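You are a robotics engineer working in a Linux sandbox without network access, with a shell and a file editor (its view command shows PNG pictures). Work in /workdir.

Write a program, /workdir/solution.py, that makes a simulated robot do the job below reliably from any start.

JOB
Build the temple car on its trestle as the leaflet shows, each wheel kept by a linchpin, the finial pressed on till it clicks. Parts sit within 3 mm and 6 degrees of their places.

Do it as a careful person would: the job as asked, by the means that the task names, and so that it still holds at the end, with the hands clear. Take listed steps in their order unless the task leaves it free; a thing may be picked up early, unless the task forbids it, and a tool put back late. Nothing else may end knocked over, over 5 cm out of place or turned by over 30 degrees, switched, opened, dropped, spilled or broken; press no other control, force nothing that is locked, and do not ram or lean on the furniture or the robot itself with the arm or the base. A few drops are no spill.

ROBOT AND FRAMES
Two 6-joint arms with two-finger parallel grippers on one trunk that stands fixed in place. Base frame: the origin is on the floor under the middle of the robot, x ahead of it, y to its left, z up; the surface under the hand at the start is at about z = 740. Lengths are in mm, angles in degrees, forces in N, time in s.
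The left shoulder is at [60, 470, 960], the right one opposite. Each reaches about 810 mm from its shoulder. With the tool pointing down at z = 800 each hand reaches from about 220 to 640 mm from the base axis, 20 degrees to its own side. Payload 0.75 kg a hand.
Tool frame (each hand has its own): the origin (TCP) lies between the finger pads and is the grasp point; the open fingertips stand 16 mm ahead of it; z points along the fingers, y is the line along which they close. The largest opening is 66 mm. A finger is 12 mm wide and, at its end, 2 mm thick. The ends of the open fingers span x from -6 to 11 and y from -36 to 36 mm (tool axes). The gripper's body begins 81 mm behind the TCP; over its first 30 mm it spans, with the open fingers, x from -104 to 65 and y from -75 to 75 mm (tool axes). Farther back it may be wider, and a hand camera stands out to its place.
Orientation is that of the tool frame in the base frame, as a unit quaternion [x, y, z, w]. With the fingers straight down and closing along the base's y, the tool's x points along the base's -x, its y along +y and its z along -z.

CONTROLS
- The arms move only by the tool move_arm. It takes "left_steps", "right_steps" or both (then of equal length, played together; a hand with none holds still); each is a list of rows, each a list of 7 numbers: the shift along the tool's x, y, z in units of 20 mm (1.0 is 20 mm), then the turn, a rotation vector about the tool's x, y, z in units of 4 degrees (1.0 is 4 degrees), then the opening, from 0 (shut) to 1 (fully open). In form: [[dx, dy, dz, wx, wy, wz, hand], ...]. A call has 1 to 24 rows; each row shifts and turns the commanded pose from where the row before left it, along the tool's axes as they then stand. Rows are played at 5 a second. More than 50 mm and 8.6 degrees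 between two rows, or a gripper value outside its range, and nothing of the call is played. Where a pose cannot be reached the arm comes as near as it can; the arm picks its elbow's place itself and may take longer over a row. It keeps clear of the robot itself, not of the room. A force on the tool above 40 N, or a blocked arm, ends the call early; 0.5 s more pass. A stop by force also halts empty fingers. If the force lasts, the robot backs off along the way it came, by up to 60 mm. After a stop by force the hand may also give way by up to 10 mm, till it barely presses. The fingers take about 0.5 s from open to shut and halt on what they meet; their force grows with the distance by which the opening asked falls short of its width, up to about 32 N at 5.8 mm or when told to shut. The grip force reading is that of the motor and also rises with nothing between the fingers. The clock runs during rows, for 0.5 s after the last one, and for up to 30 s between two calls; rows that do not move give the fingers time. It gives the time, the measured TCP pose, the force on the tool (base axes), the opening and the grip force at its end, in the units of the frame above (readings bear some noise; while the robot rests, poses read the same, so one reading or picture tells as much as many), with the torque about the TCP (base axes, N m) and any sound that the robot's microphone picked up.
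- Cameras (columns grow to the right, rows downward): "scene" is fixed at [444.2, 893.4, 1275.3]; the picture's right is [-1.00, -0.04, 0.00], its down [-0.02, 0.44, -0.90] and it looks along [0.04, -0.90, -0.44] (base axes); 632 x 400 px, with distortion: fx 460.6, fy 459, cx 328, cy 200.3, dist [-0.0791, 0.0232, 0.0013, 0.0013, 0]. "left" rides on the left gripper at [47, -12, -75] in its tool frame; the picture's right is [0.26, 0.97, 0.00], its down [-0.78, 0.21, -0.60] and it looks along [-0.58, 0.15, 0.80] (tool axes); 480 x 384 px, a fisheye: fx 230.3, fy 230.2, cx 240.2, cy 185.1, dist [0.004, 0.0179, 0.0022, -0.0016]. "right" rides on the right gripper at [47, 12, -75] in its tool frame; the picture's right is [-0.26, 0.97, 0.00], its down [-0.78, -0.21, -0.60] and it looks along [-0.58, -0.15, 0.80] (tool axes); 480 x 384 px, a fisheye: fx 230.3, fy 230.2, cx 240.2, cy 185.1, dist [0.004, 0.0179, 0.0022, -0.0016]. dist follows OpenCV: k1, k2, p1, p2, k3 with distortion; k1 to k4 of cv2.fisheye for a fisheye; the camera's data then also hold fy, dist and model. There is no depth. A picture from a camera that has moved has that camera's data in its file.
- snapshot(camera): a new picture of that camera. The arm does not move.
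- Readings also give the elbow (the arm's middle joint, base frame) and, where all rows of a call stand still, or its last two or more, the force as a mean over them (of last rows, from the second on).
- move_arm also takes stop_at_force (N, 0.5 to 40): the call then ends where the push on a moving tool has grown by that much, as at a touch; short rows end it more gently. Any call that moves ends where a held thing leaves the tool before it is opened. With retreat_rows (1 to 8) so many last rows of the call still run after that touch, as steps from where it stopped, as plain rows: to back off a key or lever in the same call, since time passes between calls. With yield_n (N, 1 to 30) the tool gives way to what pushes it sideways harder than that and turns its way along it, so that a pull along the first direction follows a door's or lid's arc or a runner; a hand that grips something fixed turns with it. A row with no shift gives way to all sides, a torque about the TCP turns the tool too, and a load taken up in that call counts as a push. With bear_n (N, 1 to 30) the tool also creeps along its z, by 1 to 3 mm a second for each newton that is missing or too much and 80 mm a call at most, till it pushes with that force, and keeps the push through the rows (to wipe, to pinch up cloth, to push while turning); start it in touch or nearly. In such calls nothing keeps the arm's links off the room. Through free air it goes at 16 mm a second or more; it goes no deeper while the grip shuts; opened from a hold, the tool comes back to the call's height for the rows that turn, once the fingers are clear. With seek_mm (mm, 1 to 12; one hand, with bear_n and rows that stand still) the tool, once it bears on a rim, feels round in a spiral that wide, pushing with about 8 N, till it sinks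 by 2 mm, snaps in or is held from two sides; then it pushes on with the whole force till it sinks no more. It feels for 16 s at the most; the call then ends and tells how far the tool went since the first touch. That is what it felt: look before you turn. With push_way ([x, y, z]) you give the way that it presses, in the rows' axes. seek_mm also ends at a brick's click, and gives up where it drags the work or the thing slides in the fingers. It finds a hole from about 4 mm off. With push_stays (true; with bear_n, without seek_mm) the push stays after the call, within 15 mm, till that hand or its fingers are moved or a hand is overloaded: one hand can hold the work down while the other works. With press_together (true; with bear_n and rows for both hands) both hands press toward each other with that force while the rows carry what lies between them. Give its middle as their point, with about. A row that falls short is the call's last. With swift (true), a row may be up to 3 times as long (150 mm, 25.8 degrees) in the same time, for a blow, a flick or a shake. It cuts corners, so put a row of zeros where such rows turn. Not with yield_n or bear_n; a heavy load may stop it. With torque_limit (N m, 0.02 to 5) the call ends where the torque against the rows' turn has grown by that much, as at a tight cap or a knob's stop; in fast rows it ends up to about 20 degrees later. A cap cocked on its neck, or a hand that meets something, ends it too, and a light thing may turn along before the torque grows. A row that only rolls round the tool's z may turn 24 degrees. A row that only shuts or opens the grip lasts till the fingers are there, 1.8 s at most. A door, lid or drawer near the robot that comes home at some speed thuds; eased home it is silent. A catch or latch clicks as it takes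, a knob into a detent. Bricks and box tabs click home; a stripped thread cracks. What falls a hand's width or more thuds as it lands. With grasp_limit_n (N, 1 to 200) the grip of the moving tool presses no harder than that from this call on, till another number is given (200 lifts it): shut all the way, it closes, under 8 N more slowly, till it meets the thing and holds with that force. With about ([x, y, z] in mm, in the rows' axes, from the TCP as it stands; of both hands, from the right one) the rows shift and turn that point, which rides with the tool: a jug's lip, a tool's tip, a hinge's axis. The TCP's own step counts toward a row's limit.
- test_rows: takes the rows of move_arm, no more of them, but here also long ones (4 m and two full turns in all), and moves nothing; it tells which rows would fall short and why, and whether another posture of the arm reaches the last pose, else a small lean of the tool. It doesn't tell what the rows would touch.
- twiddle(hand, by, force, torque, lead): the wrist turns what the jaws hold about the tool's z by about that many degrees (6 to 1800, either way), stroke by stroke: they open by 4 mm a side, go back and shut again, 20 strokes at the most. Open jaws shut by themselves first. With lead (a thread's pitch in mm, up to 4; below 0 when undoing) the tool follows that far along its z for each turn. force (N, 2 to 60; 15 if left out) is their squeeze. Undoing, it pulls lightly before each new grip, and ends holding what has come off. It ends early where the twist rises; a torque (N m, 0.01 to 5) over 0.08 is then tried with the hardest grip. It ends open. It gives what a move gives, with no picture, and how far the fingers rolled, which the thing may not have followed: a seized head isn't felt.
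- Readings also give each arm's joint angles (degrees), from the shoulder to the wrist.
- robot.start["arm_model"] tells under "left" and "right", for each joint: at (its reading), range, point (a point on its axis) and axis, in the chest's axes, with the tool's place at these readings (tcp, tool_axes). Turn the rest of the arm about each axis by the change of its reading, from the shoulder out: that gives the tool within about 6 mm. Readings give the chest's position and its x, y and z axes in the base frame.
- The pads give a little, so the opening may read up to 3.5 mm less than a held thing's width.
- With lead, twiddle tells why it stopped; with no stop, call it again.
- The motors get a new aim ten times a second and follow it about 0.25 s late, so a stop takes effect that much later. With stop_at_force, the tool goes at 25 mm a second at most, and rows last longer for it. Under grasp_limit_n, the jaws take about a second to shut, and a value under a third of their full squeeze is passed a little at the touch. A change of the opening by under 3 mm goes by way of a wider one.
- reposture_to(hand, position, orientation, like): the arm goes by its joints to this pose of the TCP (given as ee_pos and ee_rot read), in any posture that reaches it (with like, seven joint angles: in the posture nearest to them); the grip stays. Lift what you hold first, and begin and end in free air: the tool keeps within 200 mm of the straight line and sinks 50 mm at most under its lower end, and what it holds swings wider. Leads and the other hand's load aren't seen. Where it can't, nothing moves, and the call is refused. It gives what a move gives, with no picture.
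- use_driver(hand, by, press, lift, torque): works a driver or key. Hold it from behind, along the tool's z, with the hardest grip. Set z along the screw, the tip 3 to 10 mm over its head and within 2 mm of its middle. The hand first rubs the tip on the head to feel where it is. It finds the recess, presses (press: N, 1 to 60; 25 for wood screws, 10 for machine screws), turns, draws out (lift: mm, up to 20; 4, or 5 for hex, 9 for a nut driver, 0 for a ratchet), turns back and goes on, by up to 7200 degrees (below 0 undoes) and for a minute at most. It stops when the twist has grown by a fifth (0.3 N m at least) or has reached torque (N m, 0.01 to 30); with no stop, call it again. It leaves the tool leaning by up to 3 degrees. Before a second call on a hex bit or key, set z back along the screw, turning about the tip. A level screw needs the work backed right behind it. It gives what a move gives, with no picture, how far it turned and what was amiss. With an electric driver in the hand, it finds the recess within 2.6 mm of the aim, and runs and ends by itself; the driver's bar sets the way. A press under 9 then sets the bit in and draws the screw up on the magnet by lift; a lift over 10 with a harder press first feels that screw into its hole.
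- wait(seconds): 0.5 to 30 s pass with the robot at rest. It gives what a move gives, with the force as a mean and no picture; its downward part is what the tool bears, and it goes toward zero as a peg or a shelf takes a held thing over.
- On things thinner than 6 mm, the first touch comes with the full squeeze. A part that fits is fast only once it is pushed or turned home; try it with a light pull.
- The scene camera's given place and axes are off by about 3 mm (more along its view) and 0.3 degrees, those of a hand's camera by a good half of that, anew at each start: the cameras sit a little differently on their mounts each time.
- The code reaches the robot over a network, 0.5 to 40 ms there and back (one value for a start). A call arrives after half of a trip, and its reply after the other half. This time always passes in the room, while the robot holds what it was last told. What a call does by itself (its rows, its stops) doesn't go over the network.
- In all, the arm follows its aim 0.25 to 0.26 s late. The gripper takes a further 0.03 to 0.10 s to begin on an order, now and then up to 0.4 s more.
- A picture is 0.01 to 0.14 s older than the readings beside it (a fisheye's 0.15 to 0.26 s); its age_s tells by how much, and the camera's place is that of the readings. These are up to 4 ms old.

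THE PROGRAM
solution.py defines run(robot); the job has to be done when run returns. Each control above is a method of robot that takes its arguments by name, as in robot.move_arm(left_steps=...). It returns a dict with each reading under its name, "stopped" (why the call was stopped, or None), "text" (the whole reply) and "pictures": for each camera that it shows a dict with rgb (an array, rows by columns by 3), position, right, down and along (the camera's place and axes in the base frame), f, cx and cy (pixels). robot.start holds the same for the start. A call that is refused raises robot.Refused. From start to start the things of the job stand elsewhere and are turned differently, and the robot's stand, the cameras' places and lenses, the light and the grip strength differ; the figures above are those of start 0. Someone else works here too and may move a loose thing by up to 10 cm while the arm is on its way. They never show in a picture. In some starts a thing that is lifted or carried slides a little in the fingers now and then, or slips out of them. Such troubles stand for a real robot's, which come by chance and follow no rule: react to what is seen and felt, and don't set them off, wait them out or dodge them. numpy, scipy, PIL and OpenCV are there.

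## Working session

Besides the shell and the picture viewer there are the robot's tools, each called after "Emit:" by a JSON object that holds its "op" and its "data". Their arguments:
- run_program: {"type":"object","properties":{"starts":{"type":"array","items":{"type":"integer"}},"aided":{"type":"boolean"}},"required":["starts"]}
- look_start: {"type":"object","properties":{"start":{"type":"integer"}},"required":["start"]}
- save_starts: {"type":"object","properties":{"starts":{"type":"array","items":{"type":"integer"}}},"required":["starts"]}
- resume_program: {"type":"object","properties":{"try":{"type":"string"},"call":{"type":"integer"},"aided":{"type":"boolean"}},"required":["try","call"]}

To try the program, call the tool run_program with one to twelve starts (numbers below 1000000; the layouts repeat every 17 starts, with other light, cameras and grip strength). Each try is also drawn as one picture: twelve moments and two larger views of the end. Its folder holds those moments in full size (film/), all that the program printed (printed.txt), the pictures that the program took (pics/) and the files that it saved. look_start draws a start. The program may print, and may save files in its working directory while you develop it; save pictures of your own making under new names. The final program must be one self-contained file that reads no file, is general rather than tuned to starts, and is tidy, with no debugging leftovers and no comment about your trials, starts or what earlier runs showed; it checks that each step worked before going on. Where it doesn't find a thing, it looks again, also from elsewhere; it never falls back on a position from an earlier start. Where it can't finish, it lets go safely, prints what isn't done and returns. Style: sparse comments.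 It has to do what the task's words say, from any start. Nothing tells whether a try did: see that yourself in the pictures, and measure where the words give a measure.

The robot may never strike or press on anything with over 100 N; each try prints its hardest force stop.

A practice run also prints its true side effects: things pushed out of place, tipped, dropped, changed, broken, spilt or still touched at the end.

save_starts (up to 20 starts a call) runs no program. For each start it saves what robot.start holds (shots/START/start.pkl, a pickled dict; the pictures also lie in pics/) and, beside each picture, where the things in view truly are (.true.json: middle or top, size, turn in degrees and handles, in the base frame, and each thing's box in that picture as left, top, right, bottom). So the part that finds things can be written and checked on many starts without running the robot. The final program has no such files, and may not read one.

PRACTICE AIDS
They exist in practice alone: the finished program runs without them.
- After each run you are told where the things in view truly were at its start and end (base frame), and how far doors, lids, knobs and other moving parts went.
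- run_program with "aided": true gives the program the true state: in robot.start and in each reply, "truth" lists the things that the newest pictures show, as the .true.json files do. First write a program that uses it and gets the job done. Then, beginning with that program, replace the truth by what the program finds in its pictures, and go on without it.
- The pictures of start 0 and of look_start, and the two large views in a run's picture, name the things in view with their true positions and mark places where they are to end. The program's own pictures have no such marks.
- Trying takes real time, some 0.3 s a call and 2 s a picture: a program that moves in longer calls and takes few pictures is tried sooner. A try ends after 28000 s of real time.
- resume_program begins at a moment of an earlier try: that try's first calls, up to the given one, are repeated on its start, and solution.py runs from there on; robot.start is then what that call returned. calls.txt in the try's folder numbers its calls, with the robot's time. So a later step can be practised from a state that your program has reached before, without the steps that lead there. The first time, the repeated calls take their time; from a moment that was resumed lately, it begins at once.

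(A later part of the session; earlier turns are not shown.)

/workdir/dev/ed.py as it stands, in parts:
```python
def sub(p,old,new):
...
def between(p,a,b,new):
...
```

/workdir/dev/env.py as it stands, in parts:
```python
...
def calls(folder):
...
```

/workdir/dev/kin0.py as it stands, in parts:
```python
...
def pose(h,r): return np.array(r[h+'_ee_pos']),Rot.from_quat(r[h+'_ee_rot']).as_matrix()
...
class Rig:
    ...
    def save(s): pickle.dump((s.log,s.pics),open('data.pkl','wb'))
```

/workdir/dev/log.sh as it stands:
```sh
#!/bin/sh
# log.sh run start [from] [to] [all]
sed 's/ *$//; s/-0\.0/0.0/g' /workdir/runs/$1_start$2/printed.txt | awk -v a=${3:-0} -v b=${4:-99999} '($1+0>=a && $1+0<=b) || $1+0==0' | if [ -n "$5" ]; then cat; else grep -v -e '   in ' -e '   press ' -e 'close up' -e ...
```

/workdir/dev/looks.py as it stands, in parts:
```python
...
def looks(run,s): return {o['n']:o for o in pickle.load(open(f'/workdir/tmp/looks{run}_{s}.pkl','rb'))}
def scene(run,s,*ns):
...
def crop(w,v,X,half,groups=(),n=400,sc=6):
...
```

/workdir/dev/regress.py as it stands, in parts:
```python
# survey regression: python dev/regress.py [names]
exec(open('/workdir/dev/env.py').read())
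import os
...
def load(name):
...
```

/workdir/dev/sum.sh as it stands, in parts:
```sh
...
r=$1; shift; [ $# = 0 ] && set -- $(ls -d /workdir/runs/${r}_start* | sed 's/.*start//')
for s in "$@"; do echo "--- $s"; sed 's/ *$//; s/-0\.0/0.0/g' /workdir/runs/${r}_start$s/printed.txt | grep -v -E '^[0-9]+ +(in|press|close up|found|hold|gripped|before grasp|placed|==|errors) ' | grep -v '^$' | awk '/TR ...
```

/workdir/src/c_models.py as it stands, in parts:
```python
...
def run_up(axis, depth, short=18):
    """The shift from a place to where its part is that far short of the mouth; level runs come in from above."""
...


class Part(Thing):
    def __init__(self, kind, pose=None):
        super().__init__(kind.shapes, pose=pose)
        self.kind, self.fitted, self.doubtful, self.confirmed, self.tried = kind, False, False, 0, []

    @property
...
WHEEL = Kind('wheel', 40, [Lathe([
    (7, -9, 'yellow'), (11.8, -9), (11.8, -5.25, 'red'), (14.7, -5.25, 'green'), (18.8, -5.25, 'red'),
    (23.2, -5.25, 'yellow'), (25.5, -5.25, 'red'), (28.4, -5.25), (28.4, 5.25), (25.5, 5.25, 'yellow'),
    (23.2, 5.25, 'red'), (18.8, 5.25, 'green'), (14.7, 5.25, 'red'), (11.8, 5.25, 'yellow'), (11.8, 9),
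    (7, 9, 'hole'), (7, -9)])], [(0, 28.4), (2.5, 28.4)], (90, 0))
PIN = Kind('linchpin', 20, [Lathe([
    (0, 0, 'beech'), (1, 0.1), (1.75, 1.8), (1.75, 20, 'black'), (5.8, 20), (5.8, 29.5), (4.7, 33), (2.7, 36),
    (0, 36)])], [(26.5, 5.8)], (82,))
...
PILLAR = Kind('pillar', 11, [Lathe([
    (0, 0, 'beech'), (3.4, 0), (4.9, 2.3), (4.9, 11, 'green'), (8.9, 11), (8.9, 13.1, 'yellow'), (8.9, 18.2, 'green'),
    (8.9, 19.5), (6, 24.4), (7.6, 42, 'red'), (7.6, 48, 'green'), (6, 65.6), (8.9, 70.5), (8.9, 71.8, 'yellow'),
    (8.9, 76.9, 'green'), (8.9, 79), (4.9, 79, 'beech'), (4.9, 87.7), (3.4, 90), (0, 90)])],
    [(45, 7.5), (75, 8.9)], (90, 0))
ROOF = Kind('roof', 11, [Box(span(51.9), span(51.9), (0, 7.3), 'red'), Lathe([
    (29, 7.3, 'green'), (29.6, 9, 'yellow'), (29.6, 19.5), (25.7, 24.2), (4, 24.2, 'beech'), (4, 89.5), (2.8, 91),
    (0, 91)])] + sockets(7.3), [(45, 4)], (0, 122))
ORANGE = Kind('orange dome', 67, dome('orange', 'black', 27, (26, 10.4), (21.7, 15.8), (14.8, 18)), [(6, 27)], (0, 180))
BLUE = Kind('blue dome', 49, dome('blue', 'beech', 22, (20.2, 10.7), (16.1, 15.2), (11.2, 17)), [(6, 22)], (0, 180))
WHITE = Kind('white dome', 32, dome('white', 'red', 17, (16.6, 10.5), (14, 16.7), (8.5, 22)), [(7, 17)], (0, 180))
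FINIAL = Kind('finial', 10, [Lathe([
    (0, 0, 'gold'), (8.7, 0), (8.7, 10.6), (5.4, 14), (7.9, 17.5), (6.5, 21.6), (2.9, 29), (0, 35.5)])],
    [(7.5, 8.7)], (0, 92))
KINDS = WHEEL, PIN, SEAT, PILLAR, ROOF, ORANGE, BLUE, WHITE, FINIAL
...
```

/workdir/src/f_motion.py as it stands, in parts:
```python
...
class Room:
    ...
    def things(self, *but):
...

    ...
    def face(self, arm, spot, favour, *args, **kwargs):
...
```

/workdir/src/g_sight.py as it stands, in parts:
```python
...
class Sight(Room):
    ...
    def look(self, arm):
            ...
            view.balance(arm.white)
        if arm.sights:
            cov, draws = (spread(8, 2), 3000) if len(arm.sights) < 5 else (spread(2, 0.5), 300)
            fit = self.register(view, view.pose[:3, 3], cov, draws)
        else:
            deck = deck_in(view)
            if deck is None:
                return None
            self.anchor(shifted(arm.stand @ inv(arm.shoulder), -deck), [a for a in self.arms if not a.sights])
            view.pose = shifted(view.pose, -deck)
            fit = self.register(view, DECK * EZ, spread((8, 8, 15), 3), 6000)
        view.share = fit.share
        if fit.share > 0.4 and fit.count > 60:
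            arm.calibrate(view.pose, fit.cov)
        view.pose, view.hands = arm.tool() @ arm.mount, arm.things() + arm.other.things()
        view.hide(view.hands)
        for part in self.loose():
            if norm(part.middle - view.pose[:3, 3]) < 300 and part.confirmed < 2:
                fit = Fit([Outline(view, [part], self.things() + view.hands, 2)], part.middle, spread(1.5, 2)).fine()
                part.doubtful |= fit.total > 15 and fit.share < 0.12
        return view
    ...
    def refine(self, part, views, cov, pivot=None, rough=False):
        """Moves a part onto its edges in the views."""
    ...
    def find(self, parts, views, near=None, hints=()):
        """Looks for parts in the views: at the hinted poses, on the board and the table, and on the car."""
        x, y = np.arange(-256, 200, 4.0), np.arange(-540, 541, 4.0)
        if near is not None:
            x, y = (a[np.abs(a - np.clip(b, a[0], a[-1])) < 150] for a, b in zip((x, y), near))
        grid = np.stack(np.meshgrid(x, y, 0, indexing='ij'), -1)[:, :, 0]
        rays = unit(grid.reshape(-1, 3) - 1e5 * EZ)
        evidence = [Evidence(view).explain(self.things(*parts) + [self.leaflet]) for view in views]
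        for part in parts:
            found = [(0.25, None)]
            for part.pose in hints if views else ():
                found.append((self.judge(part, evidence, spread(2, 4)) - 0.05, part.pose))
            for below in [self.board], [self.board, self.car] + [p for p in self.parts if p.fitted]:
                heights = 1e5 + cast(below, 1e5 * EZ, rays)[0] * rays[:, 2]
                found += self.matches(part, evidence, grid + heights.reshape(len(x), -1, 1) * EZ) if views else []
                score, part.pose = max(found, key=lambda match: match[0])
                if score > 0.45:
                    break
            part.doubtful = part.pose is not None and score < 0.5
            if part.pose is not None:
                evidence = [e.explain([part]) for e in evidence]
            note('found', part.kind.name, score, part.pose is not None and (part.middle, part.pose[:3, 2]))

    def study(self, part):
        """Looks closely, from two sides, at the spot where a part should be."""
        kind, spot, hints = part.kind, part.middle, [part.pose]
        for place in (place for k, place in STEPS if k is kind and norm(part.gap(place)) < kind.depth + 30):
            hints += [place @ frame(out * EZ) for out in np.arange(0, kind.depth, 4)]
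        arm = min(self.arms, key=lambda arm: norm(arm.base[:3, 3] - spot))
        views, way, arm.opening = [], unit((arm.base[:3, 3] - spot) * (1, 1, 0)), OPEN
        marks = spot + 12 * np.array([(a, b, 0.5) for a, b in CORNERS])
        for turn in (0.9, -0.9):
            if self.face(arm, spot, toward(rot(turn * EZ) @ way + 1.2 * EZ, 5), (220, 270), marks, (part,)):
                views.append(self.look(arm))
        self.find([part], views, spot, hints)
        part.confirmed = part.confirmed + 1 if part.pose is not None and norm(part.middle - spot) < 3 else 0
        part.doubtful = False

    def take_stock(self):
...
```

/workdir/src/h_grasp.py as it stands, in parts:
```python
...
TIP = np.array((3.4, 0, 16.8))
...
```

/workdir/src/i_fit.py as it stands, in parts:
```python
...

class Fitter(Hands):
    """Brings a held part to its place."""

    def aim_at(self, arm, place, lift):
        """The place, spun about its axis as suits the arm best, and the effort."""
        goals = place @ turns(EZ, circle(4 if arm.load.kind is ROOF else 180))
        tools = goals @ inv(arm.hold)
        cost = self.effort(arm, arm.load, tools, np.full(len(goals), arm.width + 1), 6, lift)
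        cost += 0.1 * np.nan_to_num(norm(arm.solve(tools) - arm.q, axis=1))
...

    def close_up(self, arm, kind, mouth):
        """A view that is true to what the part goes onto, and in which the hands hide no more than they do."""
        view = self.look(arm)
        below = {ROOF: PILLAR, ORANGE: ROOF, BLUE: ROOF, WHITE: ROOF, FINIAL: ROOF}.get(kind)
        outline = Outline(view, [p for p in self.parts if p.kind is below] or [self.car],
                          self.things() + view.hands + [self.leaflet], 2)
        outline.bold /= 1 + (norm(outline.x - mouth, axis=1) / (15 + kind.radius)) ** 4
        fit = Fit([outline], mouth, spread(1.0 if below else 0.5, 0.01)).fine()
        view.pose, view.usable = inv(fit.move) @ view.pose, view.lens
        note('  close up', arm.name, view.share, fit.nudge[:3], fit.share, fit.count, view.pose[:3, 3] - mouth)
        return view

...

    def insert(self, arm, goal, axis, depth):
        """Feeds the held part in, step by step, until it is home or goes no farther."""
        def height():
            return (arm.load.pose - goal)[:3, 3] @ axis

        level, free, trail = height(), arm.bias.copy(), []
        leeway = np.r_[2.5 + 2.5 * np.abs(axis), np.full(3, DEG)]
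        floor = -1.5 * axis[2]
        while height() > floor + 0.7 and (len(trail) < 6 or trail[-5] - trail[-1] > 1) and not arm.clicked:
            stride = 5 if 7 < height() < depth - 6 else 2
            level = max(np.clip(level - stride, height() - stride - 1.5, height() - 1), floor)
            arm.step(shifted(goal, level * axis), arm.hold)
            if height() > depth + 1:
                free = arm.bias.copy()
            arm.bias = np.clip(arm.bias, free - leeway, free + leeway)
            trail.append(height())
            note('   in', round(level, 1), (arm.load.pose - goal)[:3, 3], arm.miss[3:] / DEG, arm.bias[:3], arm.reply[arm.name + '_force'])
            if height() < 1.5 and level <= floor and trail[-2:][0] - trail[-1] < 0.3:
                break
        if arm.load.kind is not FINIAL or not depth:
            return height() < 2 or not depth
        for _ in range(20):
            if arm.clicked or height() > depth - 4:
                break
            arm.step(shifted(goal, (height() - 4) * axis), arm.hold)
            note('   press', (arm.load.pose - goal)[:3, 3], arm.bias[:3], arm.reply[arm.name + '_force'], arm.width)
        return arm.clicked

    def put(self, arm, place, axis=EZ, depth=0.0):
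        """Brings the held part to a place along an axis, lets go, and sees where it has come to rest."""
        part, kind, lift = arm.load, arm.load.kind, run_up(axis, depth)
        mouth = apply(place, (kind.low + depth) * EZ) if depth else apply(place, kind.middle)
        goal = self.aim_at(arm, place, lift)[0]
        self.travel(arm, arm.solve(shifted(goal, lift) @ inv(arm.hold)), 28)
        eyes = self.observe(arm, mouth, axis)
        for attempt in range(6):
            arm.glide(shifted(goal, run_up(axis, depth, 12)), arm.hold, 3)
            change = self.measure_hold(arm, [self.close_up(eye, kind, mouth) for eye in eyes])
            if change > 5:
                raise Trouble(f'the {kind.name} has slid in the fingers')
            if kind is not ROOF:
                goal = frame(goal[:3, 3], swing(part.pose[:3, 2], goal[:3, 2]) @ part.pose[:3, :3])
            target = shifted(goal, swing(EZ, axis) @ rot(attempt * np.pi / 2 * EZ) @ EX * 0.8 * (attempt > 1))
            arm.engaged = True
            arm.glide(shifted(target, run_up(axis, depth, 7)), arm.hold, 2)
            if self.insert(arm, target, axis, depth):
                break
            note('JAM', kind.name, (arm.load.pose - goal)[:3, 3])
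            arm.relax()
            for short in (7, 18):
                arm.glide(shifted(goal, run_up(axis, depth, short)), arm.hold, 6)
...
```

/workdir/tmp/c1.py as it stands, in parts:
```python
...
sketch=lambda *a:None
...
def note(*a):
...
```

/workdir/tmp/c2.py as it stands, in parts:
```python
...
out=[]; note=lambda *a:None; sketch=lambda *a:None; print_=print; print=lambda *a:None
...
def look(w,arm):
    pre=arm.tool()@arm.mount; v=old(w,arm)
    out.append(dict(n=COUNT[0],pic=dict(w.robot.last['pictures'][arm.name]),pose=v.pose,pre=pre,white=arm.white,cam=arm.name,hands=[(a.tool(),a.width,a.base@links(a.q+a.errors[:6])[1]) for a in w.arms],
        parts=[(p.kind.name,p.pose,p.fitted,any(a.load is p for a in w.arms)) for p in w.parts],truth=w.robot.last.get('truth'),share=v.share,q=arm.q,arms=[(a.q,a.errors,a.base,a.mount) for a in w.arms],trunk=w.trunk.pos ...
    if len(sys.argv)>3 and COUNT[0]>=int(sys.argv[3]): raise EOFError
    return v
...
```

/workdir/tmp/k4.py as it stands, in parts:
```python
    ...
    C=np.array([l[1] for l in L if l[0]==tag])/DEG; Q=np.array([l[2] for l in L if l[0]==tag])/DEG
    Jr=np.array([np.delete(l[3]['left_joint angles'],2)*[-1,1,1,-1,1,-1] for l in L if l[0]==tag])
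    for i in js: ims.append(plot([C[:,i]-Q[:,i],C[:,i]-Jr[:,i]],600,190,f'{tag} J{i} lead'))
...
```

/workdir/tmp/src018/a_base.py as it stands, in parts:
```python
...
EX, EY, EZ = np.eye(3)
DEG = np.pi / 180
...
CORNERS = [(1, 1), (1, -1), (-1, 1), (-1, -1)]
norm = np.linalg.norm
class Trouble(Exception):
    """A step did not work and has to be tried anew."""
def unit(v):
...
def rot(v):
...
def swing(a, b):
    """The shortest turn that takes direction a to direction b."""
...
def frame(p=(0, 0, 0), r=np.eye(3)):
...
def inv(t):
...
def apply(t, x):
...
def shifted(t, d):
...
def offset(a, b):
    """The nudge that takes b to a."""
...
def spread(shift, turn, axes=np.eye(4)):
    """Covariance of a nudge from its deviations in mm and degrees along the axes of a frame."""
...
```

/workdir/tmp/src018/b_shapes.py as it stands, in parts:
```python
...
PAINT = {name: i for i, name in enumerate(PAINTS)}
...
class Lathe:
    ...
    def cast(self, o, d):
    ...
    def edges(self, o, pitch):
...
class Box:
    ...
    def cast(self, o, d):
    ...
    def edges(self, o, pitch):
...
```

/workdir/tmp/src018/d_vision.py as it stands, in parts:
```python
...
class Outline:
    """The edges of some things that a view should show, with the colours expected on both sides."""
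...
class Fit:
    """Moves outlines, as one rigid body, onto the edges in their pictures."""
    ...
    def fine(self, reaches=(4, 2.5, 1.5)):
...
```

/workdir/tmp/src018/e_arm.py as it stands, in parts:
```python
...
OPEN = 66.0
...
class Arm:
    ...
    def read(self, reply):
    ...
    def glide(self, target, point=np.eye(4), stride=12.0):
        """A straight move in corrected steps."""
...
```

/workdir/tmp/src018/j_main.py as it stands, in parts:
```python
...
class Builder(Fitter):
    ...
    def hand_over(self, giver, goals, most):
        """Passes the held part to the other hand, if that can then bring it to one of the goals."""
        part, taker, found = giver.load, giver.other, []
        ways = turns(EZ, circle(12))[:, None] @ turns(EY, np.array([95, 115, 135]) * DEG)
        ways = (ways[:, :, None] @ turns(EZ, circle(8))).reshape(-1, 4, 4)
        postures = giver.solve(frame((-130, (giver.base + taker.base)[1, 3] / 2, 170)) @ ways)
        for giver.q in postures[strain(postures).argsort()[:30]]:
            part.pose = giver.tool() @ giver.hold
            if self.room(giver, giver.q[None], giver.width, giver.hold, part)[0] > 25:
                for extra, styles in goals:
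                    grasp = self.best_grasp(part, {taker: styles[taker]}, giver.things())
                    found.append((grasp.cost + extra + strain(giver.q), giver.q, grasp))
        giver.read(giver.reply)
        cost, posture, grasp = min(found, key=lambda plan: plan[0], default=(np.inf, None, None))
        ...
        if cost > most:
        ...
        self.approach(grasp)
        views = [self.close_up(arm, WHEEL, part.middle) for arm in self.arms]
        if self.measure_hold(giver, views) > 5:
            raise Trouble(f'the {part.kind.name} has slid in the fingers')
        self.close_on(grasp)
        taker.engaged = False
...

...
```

```bash
cd /workdir && dev/log.sh 018 45 365 440 all | cut -c1-130| grep -v 'close up' | head -50; dev/log.sh 018 47 310 410 all | cut -c1-130| grep -v -e 'close up' -e '^the'| head -70
```

```text
365 placed linchpin [0.0 0.4 1.3 -0.6 0.5 0.0] 0.59
365 == linchpin [-48.0 82.0 18.4] left 2.41 2.01 tilt 24.00 [-35.0 160.0 21.0] 474.50
367 before grasp linchpin [0.4 0.7 -0.1 0.1 -0.2 0.0] 0.99 51.33
375 gripped 11.60 10.40 [-0.6 -0.2 -0.5]
388   hold (0.40 0.39 0.42 0.32 0.36 0.18 0.27 0.17) [0.2 4.3 -0.3 12.8 0.5 0.1]
388 TROUBLE
the linchpin has slid in the fingers
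395   hold (0.37 0.35 0.37 0.38 0.27 0.44 0.22 0.25) [0.4 -8.5 1.7 -19.3 -0.6 -0.2]
395 TROUBLE
the linchpin has slid in the fingers
402   hold (0.38 0.46) [-1.9 4.6 2.0 6.3 3.0 -0.1]
402 TROUBLE
the linchpin has slid in the fingers
409   hold (0.43 0.41 0.44 0.34 0.32 0.20 0.35 0.21) [1.0 2.0 -0.1 4.6 -0.9 0.2]
413    in 24.40 [0.3 -0.5 24.6] [0.2 0.1 -0.1] [-0.6 -1.1 1.6] (2.10 -1.70 3.20)
414    in 22.40 [0.1 -0.5 22.5] [0.2 0.1 -0.1] [-0.6 -0.8 1.5] (2.00 -1.30 2.10)
415    in 20.40 [0.4 -0.5 20.4] [0.1 0.2 0.0] [-0.8 -0.6 1.5] (0.40 -0.30 3.10)
416    in 18.40 [0.1 -0.1 19.8] [0.0 0.1 -0.1] [-0.8 -0.6 0.9] (-5.70 2.60 4.40)
417    in 16.40 [0.3 0.1 19.4] [0.0 0.1 0.1] [-0.9 -0.6 -0.5] (-1.20 0.00 5.50)
418    in 15.90 [0.4 0.2 18.4] [0.1 0.0 0.1] [-1.1 -0.7 -1.6] (0.00 0.40 5.80)
419    in 14.90 [0.5 0.3 16.2] [0.1 0.0 0.0] [-1.3 -0.8 -2.2] (0.10 2.00 8.00)
420    in 12.90 [1.1 -0.3 15.6] [0.3 0.2 0.0] [-1.8 -0.6 -3.4] (-0.10 2.00 9.40)
421    in 12.10 [1.5 -1.3 15.0] [0.5 0.1 -0.3] [-2.5 -0.1 -3.5] (-1.90 2.50 11.80)
422    in 11.50 [1.9 -1.5 14.7] [0.6 0.4 -0.1] [-3.1 0.6 -3.5] (2.50 0.70 9.80)
423    in 11.20 [1.7 -1.6 14.3] [0.6 0.4 -0.3] [-3.1 1.3 -3.5] (4.30 -1.30 11.10)
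424    in 10.80 [1.6 -1.7 14.0] [0.8 0.5 -0.2] [-3.1 1.7 -3.5] (4.90 -1.50 11.20)
425    in 10.50 [1.7 -1.5 13.8] [0.8 0.5 -0.2] [-3.1 1.7 -3.5] (4.60 -1.80 10.80)
426    in 7.30 [2.3 -1.4 13.7] [0.7 0.6 -0.5] [-3.1 1.7 -3.5] (2.10 0.10 14.10)
426 JAM linchpin [2.3 -1.4 13.7]
437   hold (0.45 0.41 0.40 0.29 0.36 0.30 0.15 0.22) [-0.2 0.6 -0.1 1.5 0.0 0.0]
the fingers missed the lotus seat
The temple car is built.
calls 1127 min 36 cpu 121 MB 415

316 gripped 11.60 10.60 [-0.1 -0.4 -0.4]
327   hold (0.41 0.40 0.35 0.45 0.21 0.30 0.32 0.25) [1.4 -2.4 0.3 -4.8 -2.5 -0.1]
332    in 24.70 [0.9 -0.4 24.9] [0.0 -0.1 -0.1] [-0.3 -1.8 2.0] (-14.10 8.10 -0.10)
333    in 22.70 [-1.3 1.2 19.1] [-0.5 -0.5 -0.2] [0.2 -2.3 3.7] (7.40 -3.30 -0.80)
334    in 18.10 [-1.0 1.2 17.4] [-0.4 -0.3 -0.4] [0.7 -2.9 4.0] (-10.00 6.00 3.30)
335    in 16.10 [-1.0 0.9 17.6] [-0.3 -0.4 -0.4] [1.2 -3.3 3.3] (-10.80 7.30 3.50)
336    in 14.10 [0.2 -1.0 18.6] [0.0 0.0 -0.1] [1.1 -2.8 1.3] (-13.30 7.90 4.80)
337    in 15.10 [0.8 -1.6 19.4] [0.2 0.2 -0.1] [0.7 -2.1 -0.7] (-2.20 1.70 1.50)
337 JAM linchpin [0.8 -1.6 19.4]
347   hold (0.43 0.40 0.19 0.41 0.28 0.39 0.34 0.24) [-0.2 0.0 0.0 -0.2 -0.1 0.0]
351    in 25.80 [-0.5 0.3 25.2] [-0.3 -0.2 0.0] [1.5 -2.3 2.0] (-12.60 7.30 0.70)
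352    in 23.80 [0.0 0.0 23.6] [-0.3 -0.2 0.0] [1.5 -2.3 2.1] (-12.20 6.70 1.50)
353    in 21.80 [1.6 -1.0 23.2] [0.0 0.1 -0.1] [0.7 -1.9 1.5] (1.20 0.30 2.60)
354    in 19.80 [0.8 -0.5 21.0] [-0.1 0.0 -0.3] [0.4 -1.7 1.0] (15.20 -8.80 -1.30)
355    in 17.80 [0.8 -0.5 19.1] [-0.1 0.2 -0.4] [0.0 -1.4 0.4] (15.80 -7.20 -0.60)
356    in 15.80 [1.1 -0.7 18.3] [0.1 0.5 -0.3] [-0.5 -1.1 -0.7] (2.10 -0.60 0.80)
357    in 14.80 [1.1 -1.0 19.3] [0.3 0.6 0.1] [-1.0 -0.6 -2.7] (-0.70 -0.30 -1.90)
358    in 15.80 [0.9 -1.0 19.2] [0.2 0.5 0.2] [-1.4 -0.2 -3.5] (13.10 -6.50 0.00)
359    in 15.70 [1.0 -0.7 18.5] [0.2 0.7 0.3] [-1.8 0.1 -3.5] (15.10 -7.40 1.90)
359 JAM linchpin [1.0 -0.7 18.5]
369   hold (0.42 0.41 0.22 0.33 0.35 0.30 0.24 0.18) [0.0 0.6 0.3 1.0 0.3 0.0]
373    in 24.40 [-2.3 0.1 22.4] [-0.2 -0.6 0.2] [2.1 -1.5 2.2] (-5.40 3.70 1.40)
374    in 21.40 [-0.2 -0.9 21.4] [0.0 -0.2 0.1] [2.2 -1.1 2.2] (-12.60 6.40 -0.40)
375    in 19.40 [1.0 -1.4 17.7] [0.3 -0.1 0.2] [1.8 -0.5 3.0] (7.00 -3.90 2.80)
376    in 16.70 [0.6 -1.1 19.1] [0.4 0.0 0.0] [1.5 0.0 1.9] (11.80 -6.50 -2.40)
377    in 15.60 [0.5 -0.9 19.0] [0.4 0.0 -0.2] [1.3 0.4 0.4] (14.60 -7.90 -0.60)
378    in 15.50 [0.6 -0.9 19.1] [0.4 0.1 -0.2] [1.0 0.8 -1.2] (13.10 -8.30 0.40)
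379    in 15.60 [0.7 -0.8 19.0] [0.4 0.1 -0.1] [0.7 1.1 -2.8] (12.20 -8.20 1.80)
379 JAM linchpin [-0.1 -0.8 19.0]
389   hold (0.44 0.41 0.34 0.40 0.34 0.31 0.22 0.22) [-0.1 -0.3 -0.1 -0.2 0.0 0.0]
393    in 24.20 [0.7 0.4 24.8] [-0.1 0.1 -0.1] [0.3 -2.0 1.5] (3.50 -2.20 2.70)
394    in 22.20 [1.0 0.0 23.0] [-0.1 0.3 -0.1] [-0.2 -2.0 1.2] (2.90 -1.80 2.20)
395    in 20.20 [0.2 -0.3 20.3] [0.0 0.0 -0.3] [-0.3 -1.8 1.1] (3.00 -1.40 2.70)
396    in 18.20 [-0.1 -0.4 18.5] [0.1 -0.1 -0.3] [-0.2 -1.7 1.0] (2.90 -2.00 3.40)
397    in 16.20 [0.4 -1.2 17.5] [0.2 0.0 -0.3] [-0.4 -1.1 0.4] (0.90 -1.10 4.40)
398    in 14.20 [0.6 -1.2 15.4] [0.3 0.3 -0.1] [-0.7 -0.6 -0.1] (3.20 -2.20 4.10)
399    in 12.20 [0.1 -1.0 13.5] [0.2 0.0 -0.1] [-0.7 -0.1 -0.7] (-7.50 2.20 1.80)
400    in 7.20 [0.4 -0.8 7.4] [0.2 0.2 -0.1] [-0.9 0.2 -0.8] (3.60 -2.70 3.40)
401    in 2.20 [-0.3 -0.1 2.0] [0.1 0.1 0.1] [-0.7 0.3 -0.7] (4.50 -2.50 4.50)
402    in 0.20 [-0.3 0.1 0.5] [0.0 0.0 0.1] [-0.6 0.2 -0.8] (1.60 -1.20 3.80)
403    in -1.50 [0.0 -0.1 0.3] [0.2 0.2 0.1] [-0.6 0.3 -1.6] (0.60 0.10 5.00)
The temple car is built.
calls 1137 min 38 cpu 126 MB 341
```

```bash
cd /workdir && export OMP_NUM_THREADS=1; for s in 38 43 45 46 47 48 49 50 52 58 59; do echo $s; done | xargs -P 2 -I{} python tmp/c2.py 018 {} | tr '\n' ';'; cat > tmp/e13.py <<'E'
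exec(open('/workdir/dev/looks.py').read())
rows=[]
for a in sys.argv[2:]:
    s,*ns=map(int,a.split(','))
    w,V=scene(sys.argv[1],s,*ns); p=w.held
    for v in V: v.usable=v.lens
    X=p.middle-p.pose[:3,2]*8
    rows.append(np.hstack([crop(w,v,X,32,g,380) for v in V for g in ([],[[p],[w.car]])]))
cv2.imwrite('tmp/e1.png',np.vstack(rows)[...,::-1])
E
python tmp/e13.py 018 45,387,388 47,326,327 47,346,347
```

```text
43 106;38 124;46 110;45 143;48 106;47 151;49 118;50 107;52 125;58 121;59 104;
```

View /workdir/tmp/e1.png

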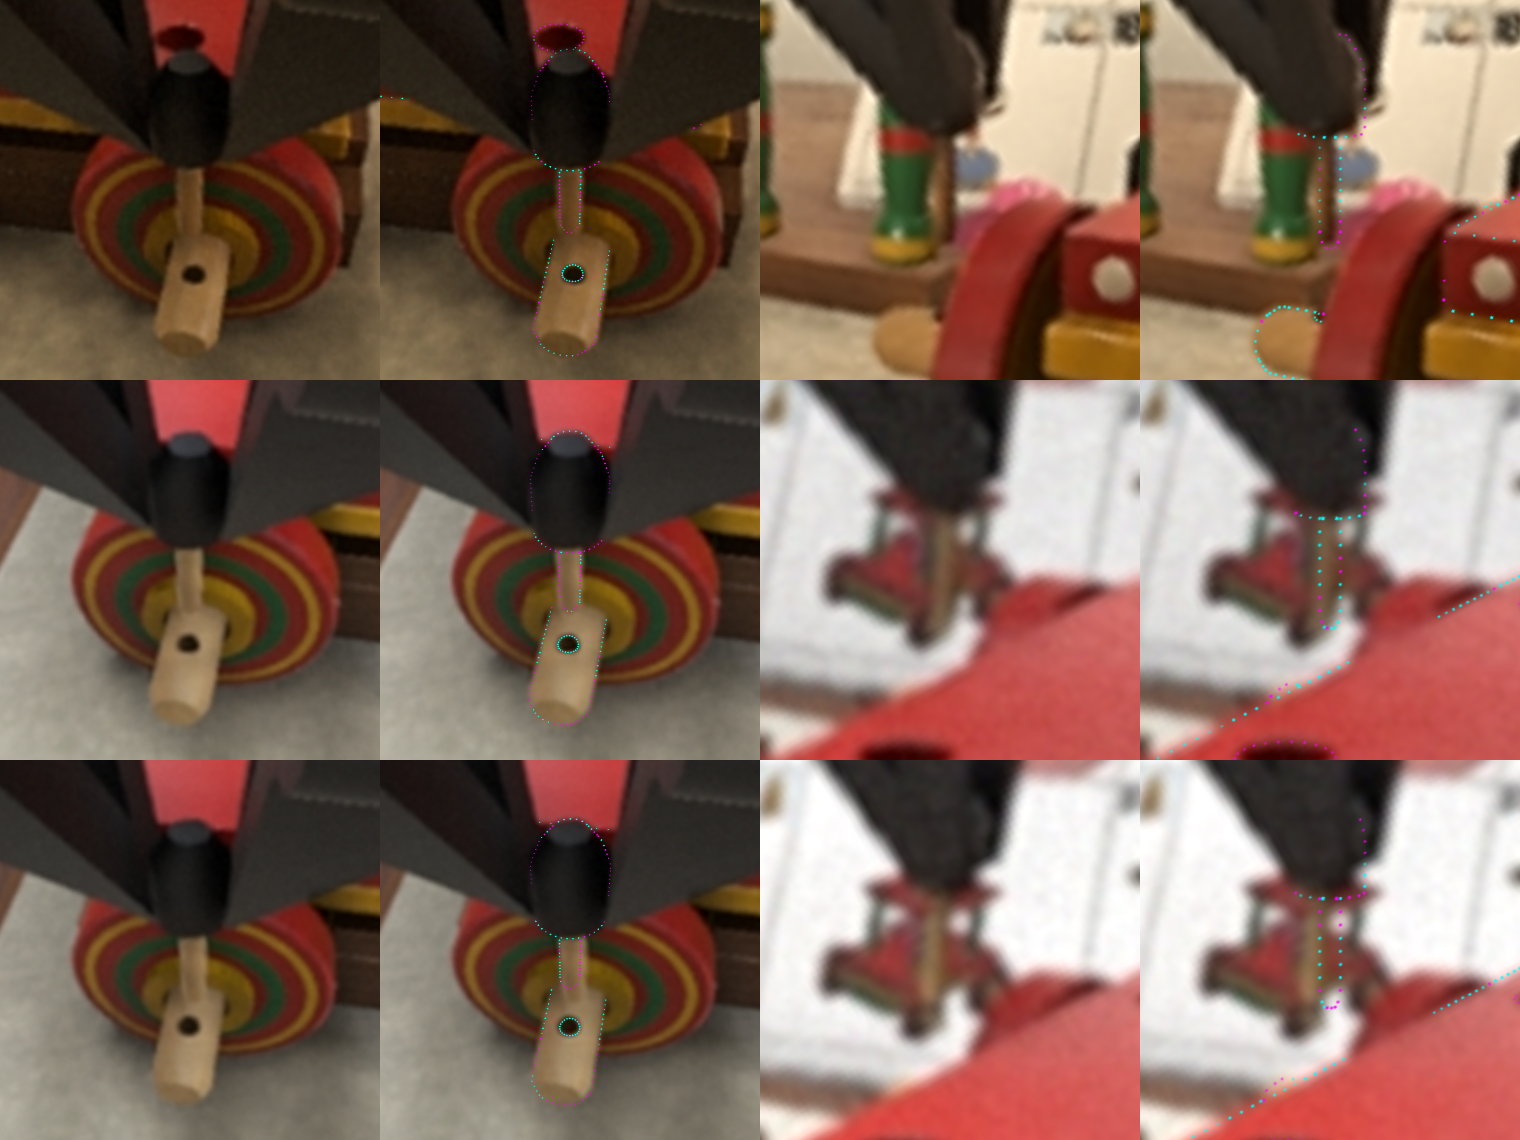

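```bash
cd /workdir && for d in runs/01[78]_*; do grep -B2 'has slid' $d/printed.txt | grep -v -e TROUBLE -e '^--' | sed 's/ *$//; s/has slid.*//' | paste - - | sed "s/^/${d##*start} /"; done | cut -c1-150; cat > tmp/e14.py <<'E'
exec(open('/workdir/dev/env.py').read())
import re
rows=[]
for d in sorted(glob.glob('/workdir/runs/01[78]_*')):
    C=calls(d); seq=[]; 
    for l in open(d+'/printed.txt'):
        m=re.match(r'(\d+) == (.*?) \[(.*?)\]',l)
        if m: K=[k for k in KINDS if k.name==m[2]][0]; pl=m[3]
        m=re.match(r'(\d+) +in (\S+) \[(.*?)\]',l)
        if m: seq.append((int(m[1]),float(m[2]),*map(float,m[3].split()))); continue
        if seq:
            s=np.array(seq); seq=[]; n=int(s[0,0]); arm=list(C[n][1])[0][:-6]; q=C[n][2][arm+'_joint angles']
            f=s[s[:,1]>K.depth-1.5]; e=f[:,[2,4]] if K is WHEEL else f[:,2:4]
            if len(f) and len(f)<7: rows.append((KINDS.index(K),q[1],q[3],q[5],np.sqrt((e**2).sum(1).mean()),'JAM' in l,int(d.split('start')[1]),n))
R=np.array(rows); np.save('tmp/track.npy',R)
for col,name,edges in((2,'elbow',[20,35,40,45,50,60,70,80,100,160]),(1,'shoulder',[-60,20,30,40,50,55,60,65,72]),(3,'wrist',[0,25,35,50,70,90,105,120])):
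    print(name,*[f'{a}-{b}: n{m.sum()} {R[m,4].mean():.2f} j{R[m,5].sum():.0f};' for a,b in zip(edges,edges[1:]) if (m:=(R[:,col]>=a)&(R[:,col]<b)).any()])
print(R[R[:,5]>0].round(1)); print([(K.name,(R[:,0]==i).sum(),R[R[:,0]==i,4].mean().round(2)) for i,K in enumerate(KINDS)])
E
python tmp/e14.py
```

```text
44 265   hold (0.25 0.27 0.25 0.35 0.29 0.27 0.20 0.23) [0.5 -7.1 0.1 -8.8 -0.8 0.0]	the linchpin 
43 687   hold (0.19 0.52) [-0.2 2.1 -4.4 1.0 0.5 -8.5]	the roof 
43 798   hold (0.15 0.79) [0.9 5.4 -3.7 -0.3 -2.2 0.0]	the blue dome 
45 388   hold (0.40 0.39 0.42 0.32 0.36 0.18 0.27 0.17) [0.2 4.3 -0.3 12.8 0.5 0.1]	the linchpin 
45 395   hold (0.37 0.35 0.37 0.38 0.27 0.44 0.22 0.25) [0.4 -8.5 1.7 -19.3 -0.6 -0.2]	the linchpin 
45 402   hold (0.38 0.46) [-1.9 4.6 2.0 6.3 3.0 -0.1]	the linchpin 
46 54   hold (0.24 0.20 0.19 0.38 -0.02 0.10 -0.03 -0.03) [-0.3 5.2 -2.9 10.0 -0.1 0.2]	the wheel 
48 453   hold (0.09 0.22 0.21 0.23 0.04 0.08 0.07 0.08) [0.6 -1.5 -4.5 -2.4 -1.2 -0.2]	the lotus seat 
52 75   hold (0.23 0.19 0.14 0.42 -0.01 0.04 -0.03 -0.02) [-0.8 4.6 -0.5 9.7 -0.3 0.7]	the wheel 
elbow 20-35: n13 0.93 j0; 35-40: n6 1.17 j0; 40-45: n17 0.99 j4; 45-50: n27 0.77 j1; 50-60: n89 0.84 j6; 60-70: n97 0.79 j11; 70-80: n50 0.91 j0; 80-100: n37 0.84 j1; 100-160: n1 0.51 j0;
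shoulder 20-30: n7 0.60 j0; 30-40: n76 0.86 j7; 40-50: n164 0.80 j11; 50-55: n55 0.87 j2; 55-60: n22 0.96 j3; 60-65: n10 1.11 j0; 65-72: n3 1.14 j0;
wrist 0-25: n3 0.99 j0; 25-35: n14 0.80 j0; 35-50: n150 0.81 j8; 50-70: n157 0.87 j11; 70-90: n12 0.93 j4; 90-105: n1 0.52 j0;
[[   3.    46.5   56.1   56.6    1.3    1.    37.   523. ]
 [   3.    55.1   43.4   47.3    0.9    1.    39.   550. ]
 [   4.    41.5   53.6   51.     1.1    1.    38.   769. ]
 [   5.    44.6   58.5   44.8    0.3    1.    40.   763. ]
 [   5.    44.7   59.4   44.7    0.7    1.    40.   807. ]
 [   5.    44.7   60.5   44.4    0.5    1.    40.   851. ]
 [   5.    44.7   60.1   44.7    0.8    1.    40.   894. ]
 [   5.    44.9   60.7   44.9    0.3    1.    40.   939. ]
 [   5.    45.1   61.6   45.2    0.5    1.    40.   983. ]
 [   5.    36.1   60.9   60.5    0.6    1.    40.  1104. ]
 [   5.    35.8   61.6   60.1    0.8    1.    40.  1149. ]
 [   5.    36.    61.1   60.3    0.7    1.    40.  1193. ]
 [   5.    36.3   60.9   60.2    0.4    1.    40.  1238. ]
 [   5.    36.4   61.    59.7    0.6    1.    40.  1283. ]
 [   5.    36.3   61.1   59.9    0.4    1.    40.  1329. ]
 [   1.    34.    88.2   47.9    0.6    1.    45.   413. ]
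 [   6.    40.2   42.9   73.2    0.7    1.    45.   989. ]
 [   3.    46.    57.    55.     1.1    1.    46.   540. ]
 [   1.    55.6   44.1   72.8    1.4    1.    47.   332. ]
 [   1.    55.7   43.8   73.3    1.1    1.    47.   351. ]
 [   1.    54.7   46.6   71.3    1.7    1.    47.   373. ]
 [   1.    52.    52.7   65.6    1.     1.    49.   275. ]
 [   3.    43.6   64.5   50.     0.6    1.    52.   602. ]]
[('wheel', np.int64(74), np.float64(0.86)), ('linchpin', np.int64(77), np.float64(0.94)), ('lotus seat', np.int64(17), np.float64(0.89)), ('pillar', np.int64(72), np.float64(0.91)), ('roof', np.int64(18), np.float64(0.9)), ('orange dome', np.int64(28), np.float64(0.6)), ('blue dome', np.int64(18), np.float64(0.72)), ('white dome', np.int64(17), np.float64(0.66)), ('finial', np.int64(16), np.float64(0.72))]
```

```bash
cd /workdir && python - <<'E'
exec(open('/workdir/dev/ed.py').read())
between('i_fit.py','    def close_up(','    def insert(','''    def close_up(self, arm, mouth, kind=None):
        """A view that is true to what a part goes onto, and in which the hands hide no more than they do."""
        view = self.look(arm)
        if kind:
            below = {ROOF: PILLAR, ORANGE: ROOF, BLUE: ROOF, WHITE: ROOF, FINIAL: ROOF}.get(kind)
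            outline = Outline(view, [p for p in self.parts if p.kind is below and p.fitted] or [self.car],
                              self.things() + view.hands + [self.leaflet], 2)
            outline.bold /= 1 + (norm(outline.x - mouth, axis=1) / (15 + kind.radius)) ** 4
            fit = Fit([outline], mouth, spread(1.0 if below else 0.5, 0.01)).fine()
            view.pose = inv(fit.move) @ view.pose
            note('  close up', arm.name, fit.nudge[:3], fit.share, fit.count, view.pose[:3, 3] - mouth)
        view.usable = view.lens
        return view

    def observe(self, arm, mouth, axis, anew):
        """The arms that see the place, once the other hand's camera has been brought to another side of it."""
        own, last = (unit((a.tool() @ a.mount)[:3, 3] - mouth) for a in (arm, arm.other))

        def favour(ways):
            cost = 3 * (ways @ own) ** 2 + 2 * (ways @ axis) ** 2 + 2 * anew * (ways @ last > 0.95)
            if arm.load.kind is PIN:
                for up in 12, 22, 32:
                    ground = cast(self.things(arm.load) + [self.leaflet], mouth + up * axis, -ways)[1]
                    cost += 0.15 * (ground != PAINT['mat']) + 0.2 * (ground == PAINT['none'])
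            return cost

        marks = mouth + np.array([(4 * a, 4 * b, z) for a, b in CORNERS for z in (2, 14)]) @ swing(EZ, axis).T
        arm.busy, arm.other.opening = True, OPEN
        there = self.face(arm.other, mouth + 5 * axis, favour, (170, 210, 260, 330), marks, (arm.load,))
        return [arm] + [arm.other] * there

    def measure_hold(self, arm, views):
        """Finds how the part lies in the fingers, and tells how well the views bear that out."""
        part, tool, found = arm.load, arm.tool(), []
        pad = apply(tool, TIP - 6 * EZ)
        guesses = [180] * (180 in part.kind.rests) + [0, 15, -15, 35, -35, 60, -60]
        for turn, rough in [(0, False)] + [(turn, True) for turn in guesses]:
            part.pose = frame(pad, rot(turn * DEG * tool[:3, 1])) @ frame(-pad) @ tool @ arm.hold
            cov = spread((4, 1, 4), (3, 8, 3), tool) if rough else spread((1, 0.5, 1), (1.5, 3, 1.5), tool)
            fit = self.refine(part, views, cov, pad, rough)
            found.append((fit.share * (0.8 if rough else 1), part.pose))
            if rough and turn < 180 and max(share for share, _ in found) > 0.4:
                break
        share, pose = max(found, key=lambda match: match[0])
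        change = offset(pose, tool @ arm.hold)
        note('  hold', [round(f[0], 2) for f in found], change / np.repeat((1, DEG), 3))
        if share > FAINT:
            arm.hold = inv(tool) @ pose
        part.pose = tool @ arm.hold
        sketch(self, views, part)
        if share > FAINT and norm(change * np.repeat((1, 40), 3)) > 5:
            raise Trouble(f'the {part.kind.name} has slid in the fingers')
        return share

''')
sub('i_fit.py','class Fitter(Hands):','FAINT = 0.18\n\n\nclass Fitter(Hands):')
sub('i_fit.py',"            return height() < 2 or not depth\n","            return height() < 2 + axis[2] * min(depth / 4, 3.5) or not depth\n")
between('i_fit.py','        eyes = self.observe(','            if kind is not ROOF','''        for attempt in range(6):
            if attempt % 2 == 0 or share < 0.3:
                eyes = self.observe(arm, mouth, axis, attempt > 0)
            arm.glide(shifted(goal, run_up(axis, depth, 12)), arm.hold, 3)
            share = self.measure_hold(arm, [self.close_up(eye, mouth, kind) for eye in eyes])
            if share < (FAINT if attempt else 0.3):
                continue
''')
sub('i_fit.py',"self.close_up(eye, kind, mouth)","self.close_up(eye, mouth, kind)")
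sub('i_fit.py',"goal = self.aim_at(arm, place, lift)[0]\n","goal, share = self.aim_at(arm, place, lift)[0], 0\n")
sub('j_main.py','''        views = [self.close_up(arm, WHEEL, part.middle) for arm in self.arms]
        if self.measure_hold(giver, views) > 5:
            raise Trouble(f'the {part.kind.name} has slid in the fingers')
''','''        if self.measure_hold(giver, [self.close_up(arm, part.middle) for arm in self.arms]) < FAINT:
            giver.astray = True
            raise Trouble(f'the {part.kind.name} cannot be made out in the fingers')
''')
sub('g_sight.py',"        view.share = fit.share\n","")
sub('g_sight.py',"            found = [(0.25, None)]\n","            found = [(0.25 if near is None else max(0.25, 0.4 - 0.05 * part.losses), None)]\n")
sub('g_sight.py',"        part.doubtful = False\n","        part.doubtful, part.losses = False, part.losses + (part.pose is None)\n")
sub('c_models.py',"        self.kind, self.fitted, self.doubtful, self.confirmed, self.tried = kind, False, False, 0, []\n","        self.kind, self.fitted, self.doubtful = kind, False, False\n        self.confirmed, self.losses, self.tried = 0, 0, []\n")
E
sed -i 's/,share=v.share//' tmp/c2.py; cat tmp/c1.py; cat dev/fake.py
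```

```text
exec(open('/workdir/dev/fake.py').read())
sketch=lambda *a:None
_n=note
def note(*a):
    if not str(a[0]).startswith(('   ','  close','found')): _n(*a)
t=time.time(); run(Fake(int(sys.argv[1]))); print('cpu',time.time()-t)
exec(open('/workdir/dev/env.py').read())
OFF={2:(0,100),4:(50,0),5:(0,-100),6:(0,-100),9:(0,-100),7:(0,50),16:(0,50),8:(50,-50)}
class Fake:
    """kinematic stand-in with ray-cast pictures, for catching logic errors"""
    class Refused(Exception): pass
    def __init__(s,n):
        s.start=pickle.load(open(f'/workdir/shots/{n%17}/start.pkl','rb')); s.r=dict(s.start,stopped=None,text=''); s.last=s.r
        s.w=Room(s); s.B=frame(-np.r_[np.array((514,48))+OFF.get(n%17,0),758]); s.w.anchor(s.B,s.w.arms); s.w.fences=[]
        s.w.parts=[Part([K for K in KINDS if K.name==k][0],p) for k,p in pickle.load(open(f'/workdir/tmp/parts{n}.pkl','rb')) if p is not None]
        s.arms={a.name:a for a in s.w.arms}; s.hook=None; s.worst={}
    def done(s,text=''):
        for h,a in s.arms.items():
            T=a.shoulder@links(a.q)[-1]; s.r[h+'_ee_pos']=T[:3,3]; s.r[h+'_ee_rot']=Rotation.from_matrix(T[:3,:3]).as_quat(); s.r[h+'_width']=a.width
        COUNT[0]+=1; s.r['text']=text; s.r['heard']='snap' if text else None; s.r['clock']+=.5; s.last=dict(s.r)
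        if s.hook: s.hook(s)
        assert COUNT[0]<2200
        return s.last
    def go(s,a,q):
        a.aim=q; a.way=np.ones(6); lo=q-a.lead(q); a.way=-a.way; a.q=np.clip(a.q,lo,q-a.lead(q))
        if a.load: a.load.pose=a.tool()@a.hold
    def reposture_to(s,hand,position,orientation,like):
        a=s.arms[hand]; s.go(a,joints(inv(a.shoulder)@frame(position,Rotation.from_quat(orientation).as_matrix()))); return s.done()
    def wait(s,seconds): return s.done()
    def move_arm(s,**k):
        text=''
        for h,a in s.arms.items():
            for r in np.array(k.get(h+'_steps',[])):
                assert norm(r[:3])<2.5 and norm(r[3:6])<2.15 and 0<=r[6]<=1,r
                s.go(a,joints(links(a.aim)[-1]@frame(r[:3]*20,rot(r[3:6]*4*DEG)))); s.r['clock']+=.2; w=r[6]*66
                if a.load and w>a.width+1:
                    p,a.load=a.load,None
                    if a.other.load is not p:
                        for K,g in STEPS:
                            if K is p.kind and norm(apply(g,K.middle)-p.middle)<3: p.pose=shifted(p.pose,apply(g,K.middle)-p.middle); break
                        else: g=clearance(carried(p.pose[None],p.kind.balls),s.w.things(p))[0]; print('   FAKE: released',p.kind.name,p.middle,'gap',round(g,1)); p.pose=shifted(p.pose,-g*EZ)
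                if not a.load:
                    for p in s.w.parts:
                        x=apply(inv(a.tool())@p.pose,p.kind.skin); x=x[(abs(x[:,0]-3.4)<6+.3*(16.8-x[:,2]))&(x[:,2]<16.8)&(x[:,2]>-10)&(abs(x[:,1])<a.width/2+2)]
                        if len(x) and w<np.ptp(x[:,1])-1.5 and w<a.width:
                            a.load=p; a.hold=shifted(inv(a.tool())@p.pose,-EY*(x[:,1].max()+x[:,1].min())/2); w=np.ptp(x[:,1])-.5; break
                    a.width=w
                elif a.load.kind is FINIAL and norm(a.load.pose[:3,3]-STEPS[-1][1][:3,3])<2: text='click'
                g=s.w.room(a,a.q[None],a.width,but=(a.load,))[0]
                if g<s.worst.get(COUNT[0]//20,0.5)-1.5: print('   FAKE: touch',h,COUNT[0],round(g,1)); s.worst[COUNT[0]//20]=g
        return s.done(text)
    def snapshot(s,camera):
        pic=dict(s.start['pictures'][camera]); v=View(pic); a=s.arms[camera]; v.pose=a.tool()@a.mount
        vv,u=np.indices(v.raw.shape[:2]); far,paint,normal,_=cast(s.w.things()+a.things()+a.other.things(),v.pose[:3,3],v.rays(np.dstack([u,vv])))
        pic['rgb']=cv2.GaussianBlur((shaded(paint,normal)*PAINTS['mat']).reshape(v.raw.shape),(0,0),.7).clip(7,255).astype(np.uint8)
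        return dict(s.done(),pictures={camera:pic})
```

```bash
cd /workdir && dev/log.sh 018 45 500 620 | head -20;  dev/log.sh 018 45 900 1030 | head -14; dev/log.sh 018 47 76 140 | head -14; dev/log.sh 017 39 180 260 all | grep -v '  in ' | head -14; grep -n -E '^ *(19[5-9]|20[0-1])\b' runs/017_start39/calls.txt | cut -c1-250
```

```text
the linchpin has slid in the fingers
the linchpin has slid in the fingers
the linchpin has slid in the fingers
513 placed linchpin [0.6 0.9 0.6 0.3 0.4 0.0] 0.53
513 == lotus seat [0.0 0.0 62.0] left 7.63 22.63 tilt -96.00 [144.6 163.2 0.2] 627.80
516 before grasp lotus seat [-0.4 0.2 0.1 0.0 0.1 -0.4] 0.65 125.35
525 gripped 31.57 0.00 [6.6 -2.0 15.7]
525 TROUBLE
the fingers missed the lotus seat
536 == lotus seat [0.0 0.0 62.0] left 6.58 21.58 tilt 104.00 [146.1 160.5 1.1] 668.50
538 before grasp lotus seat [-0.3 -1.1 0.1 0.0 0.1 -0.1] 0.76 95.75
548 gripped 36.00 34.60 [0.8 -0.8 1.9]
553 set down 3.33 [-183.9 75.0 15.8] [1.0 0.0 0.1]
561   hold (0.49 0.43) [0.6 1.3 -1.4 0.1 -0.1 -2.2]
579 placed lotus seat [2.3 -3.4 0.2 0.1 0.7 -0.6] 0.62
583 == lotus seat [0.0 0.0 62.0] left 1.99 1.99 tilt 72.00 [-157.6 70.9 17.5] 738.50
585 before grasp lotus seat [-0.2 1.2 0.1 0.0 0.1 -1.1] 0.49 79.25
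593 gripped 36.00 34.20 [-0.4 0.0 -0.7]
607   hold (0.49 0.45) [0.6 -0.2 -0.9 -1.0 -0.3 -0.2]
The temple car is built.
the linchpin has slid in the fingers
the linchpin has slid in the fingers
the linchpin has slid in the fingers
the fingers missed the lotus seat
919 placed orange dome [-0.4 0.4 0.8 1.7 0.2 0.1] 0.52
919 == blue dome [0.0 0.0 172.3] right 3.27 7.97 tilt 12.00 [148.7 -333.7 -7.4] 1099.60
922 before grasp blue dome [-1.3 -0.3 -0.3 0.1 0.7 0.1] 0.54 86.52
930 gripped 44.00 42.20 [0.8 0.9 1.1]
934 set down 5.85 [-160.0 0.0 0.0] [0.0 0.0 1.0]
943   hold (0.58 0.56) [0.3 0.9 -1.3 -0.4 0.4 -0.1]
959 placed blue dome [0.3 -0.3 0.2 0.0 -0.6 0.0] 0.73
959 == blue dome [0.0 0.0 172.3] left 3.77 3.77 tilt 24.00 [-159.8 -0.3 8.7] 1156.80
962 before grasp blue dome [-0.6 -0.5 -0.2 -0.5 0.5 -0.3] 0.74 102.41
973 gripped 44.00 42.80 [0.3 0.0 -0.1]
86 placed wheel [0.0 -0.3 0.6 -0.6 -0.1 0.6] 0.66
86 TROUBLE
the orange dome is out of reach
91 TROUBLE
the orange dome is out of reach
95 == orange dome [0.0 0.0 154.3] right 20.95 35.95 tilt 36.00 [48.8 -96.2 8.7] 176.20
97 before grasp orange dome [0.2 0.2 0.1 -0.1 -0.1 0.0] 0.65 124.47
105 gripped 52.36 50.20 [0.2 0.0 1.0]
115 set down 5.57 [5.0 -285.0 0.0] [0.0 0.0 1.0]
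124   hold (0.52 0.48) [0.1 -0.4 1.0 -0.3 -0.3 -0.3]
the white dome is not where it was seen
the fingers missed the white dome
The temple car is built.
calls 1137 min 38 cpu 126 MB 341
198   close up left 0.71 [0.0 -0.1 0.0] 0.51 34.10 [20.1 9.8 157.3]
199   close up right 0.72 [0.0 -0.2 -0.1] 0.70 35.12 [-175.0 -41.3 104.7]
199 placed wheel [0.2 1.6 -0.3 1.3 0.5 1.0] 0.53
205 found wheel 0.25 False
226 errors ([-0.1 -0.1 -0.3 0.7 -1.6 0.2 -16.9 11.7 1.7 -0.1 0.2 -0.1] [0.3 -0.1 0.3 -1.5 -0.8 -2.4 -10.7 -3.4 3.6 0.0 0.1 0.2]) ([-460.9 521.7 201.7] [-454.7 -417.4 203.
226 found wheel 0.32 ([-220.8 -260.0 10.4] [-0.9 -0.4 0.0])
231 found wheel 0.70 ([-221.3 -260.3 10.0] [0.9 0.4 0.0])
231 == wheel [-48.0 -62.4 31.8] right 1.13 0.47 tilt 60.00 [-221.3 -260.3 10.0] 354.20
233 before grasp wheel [0.1 0.2 -0.1 -0.1 0.2 -0.2] 0.38 73.03
241 gripped 56.80 56.70 [0.3 -0.3 -0.8]
254   close up right 0.71 [0.3 -0.2 0.0] 0.57 73.45 [18.6 -22.0 97.8]
255   close up left 0.76 [0.1 0.2 0.3] 0.79 38.15 [-192.5 45.5 62.7]
255   hold (0.64 0.60) [-0.2 0.4 1.1 0.0 -0.2 0.3]
The temple car is built.
195:195 268.3 s move_arm
196:196 269.4 s move_arm
197:197 270.4 s move_arm
198:198 270.4 s snapshot
199:199 270.7 s snapshot
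200:200 276.5 s move_arm
201:201 277.4 s move_arm
```

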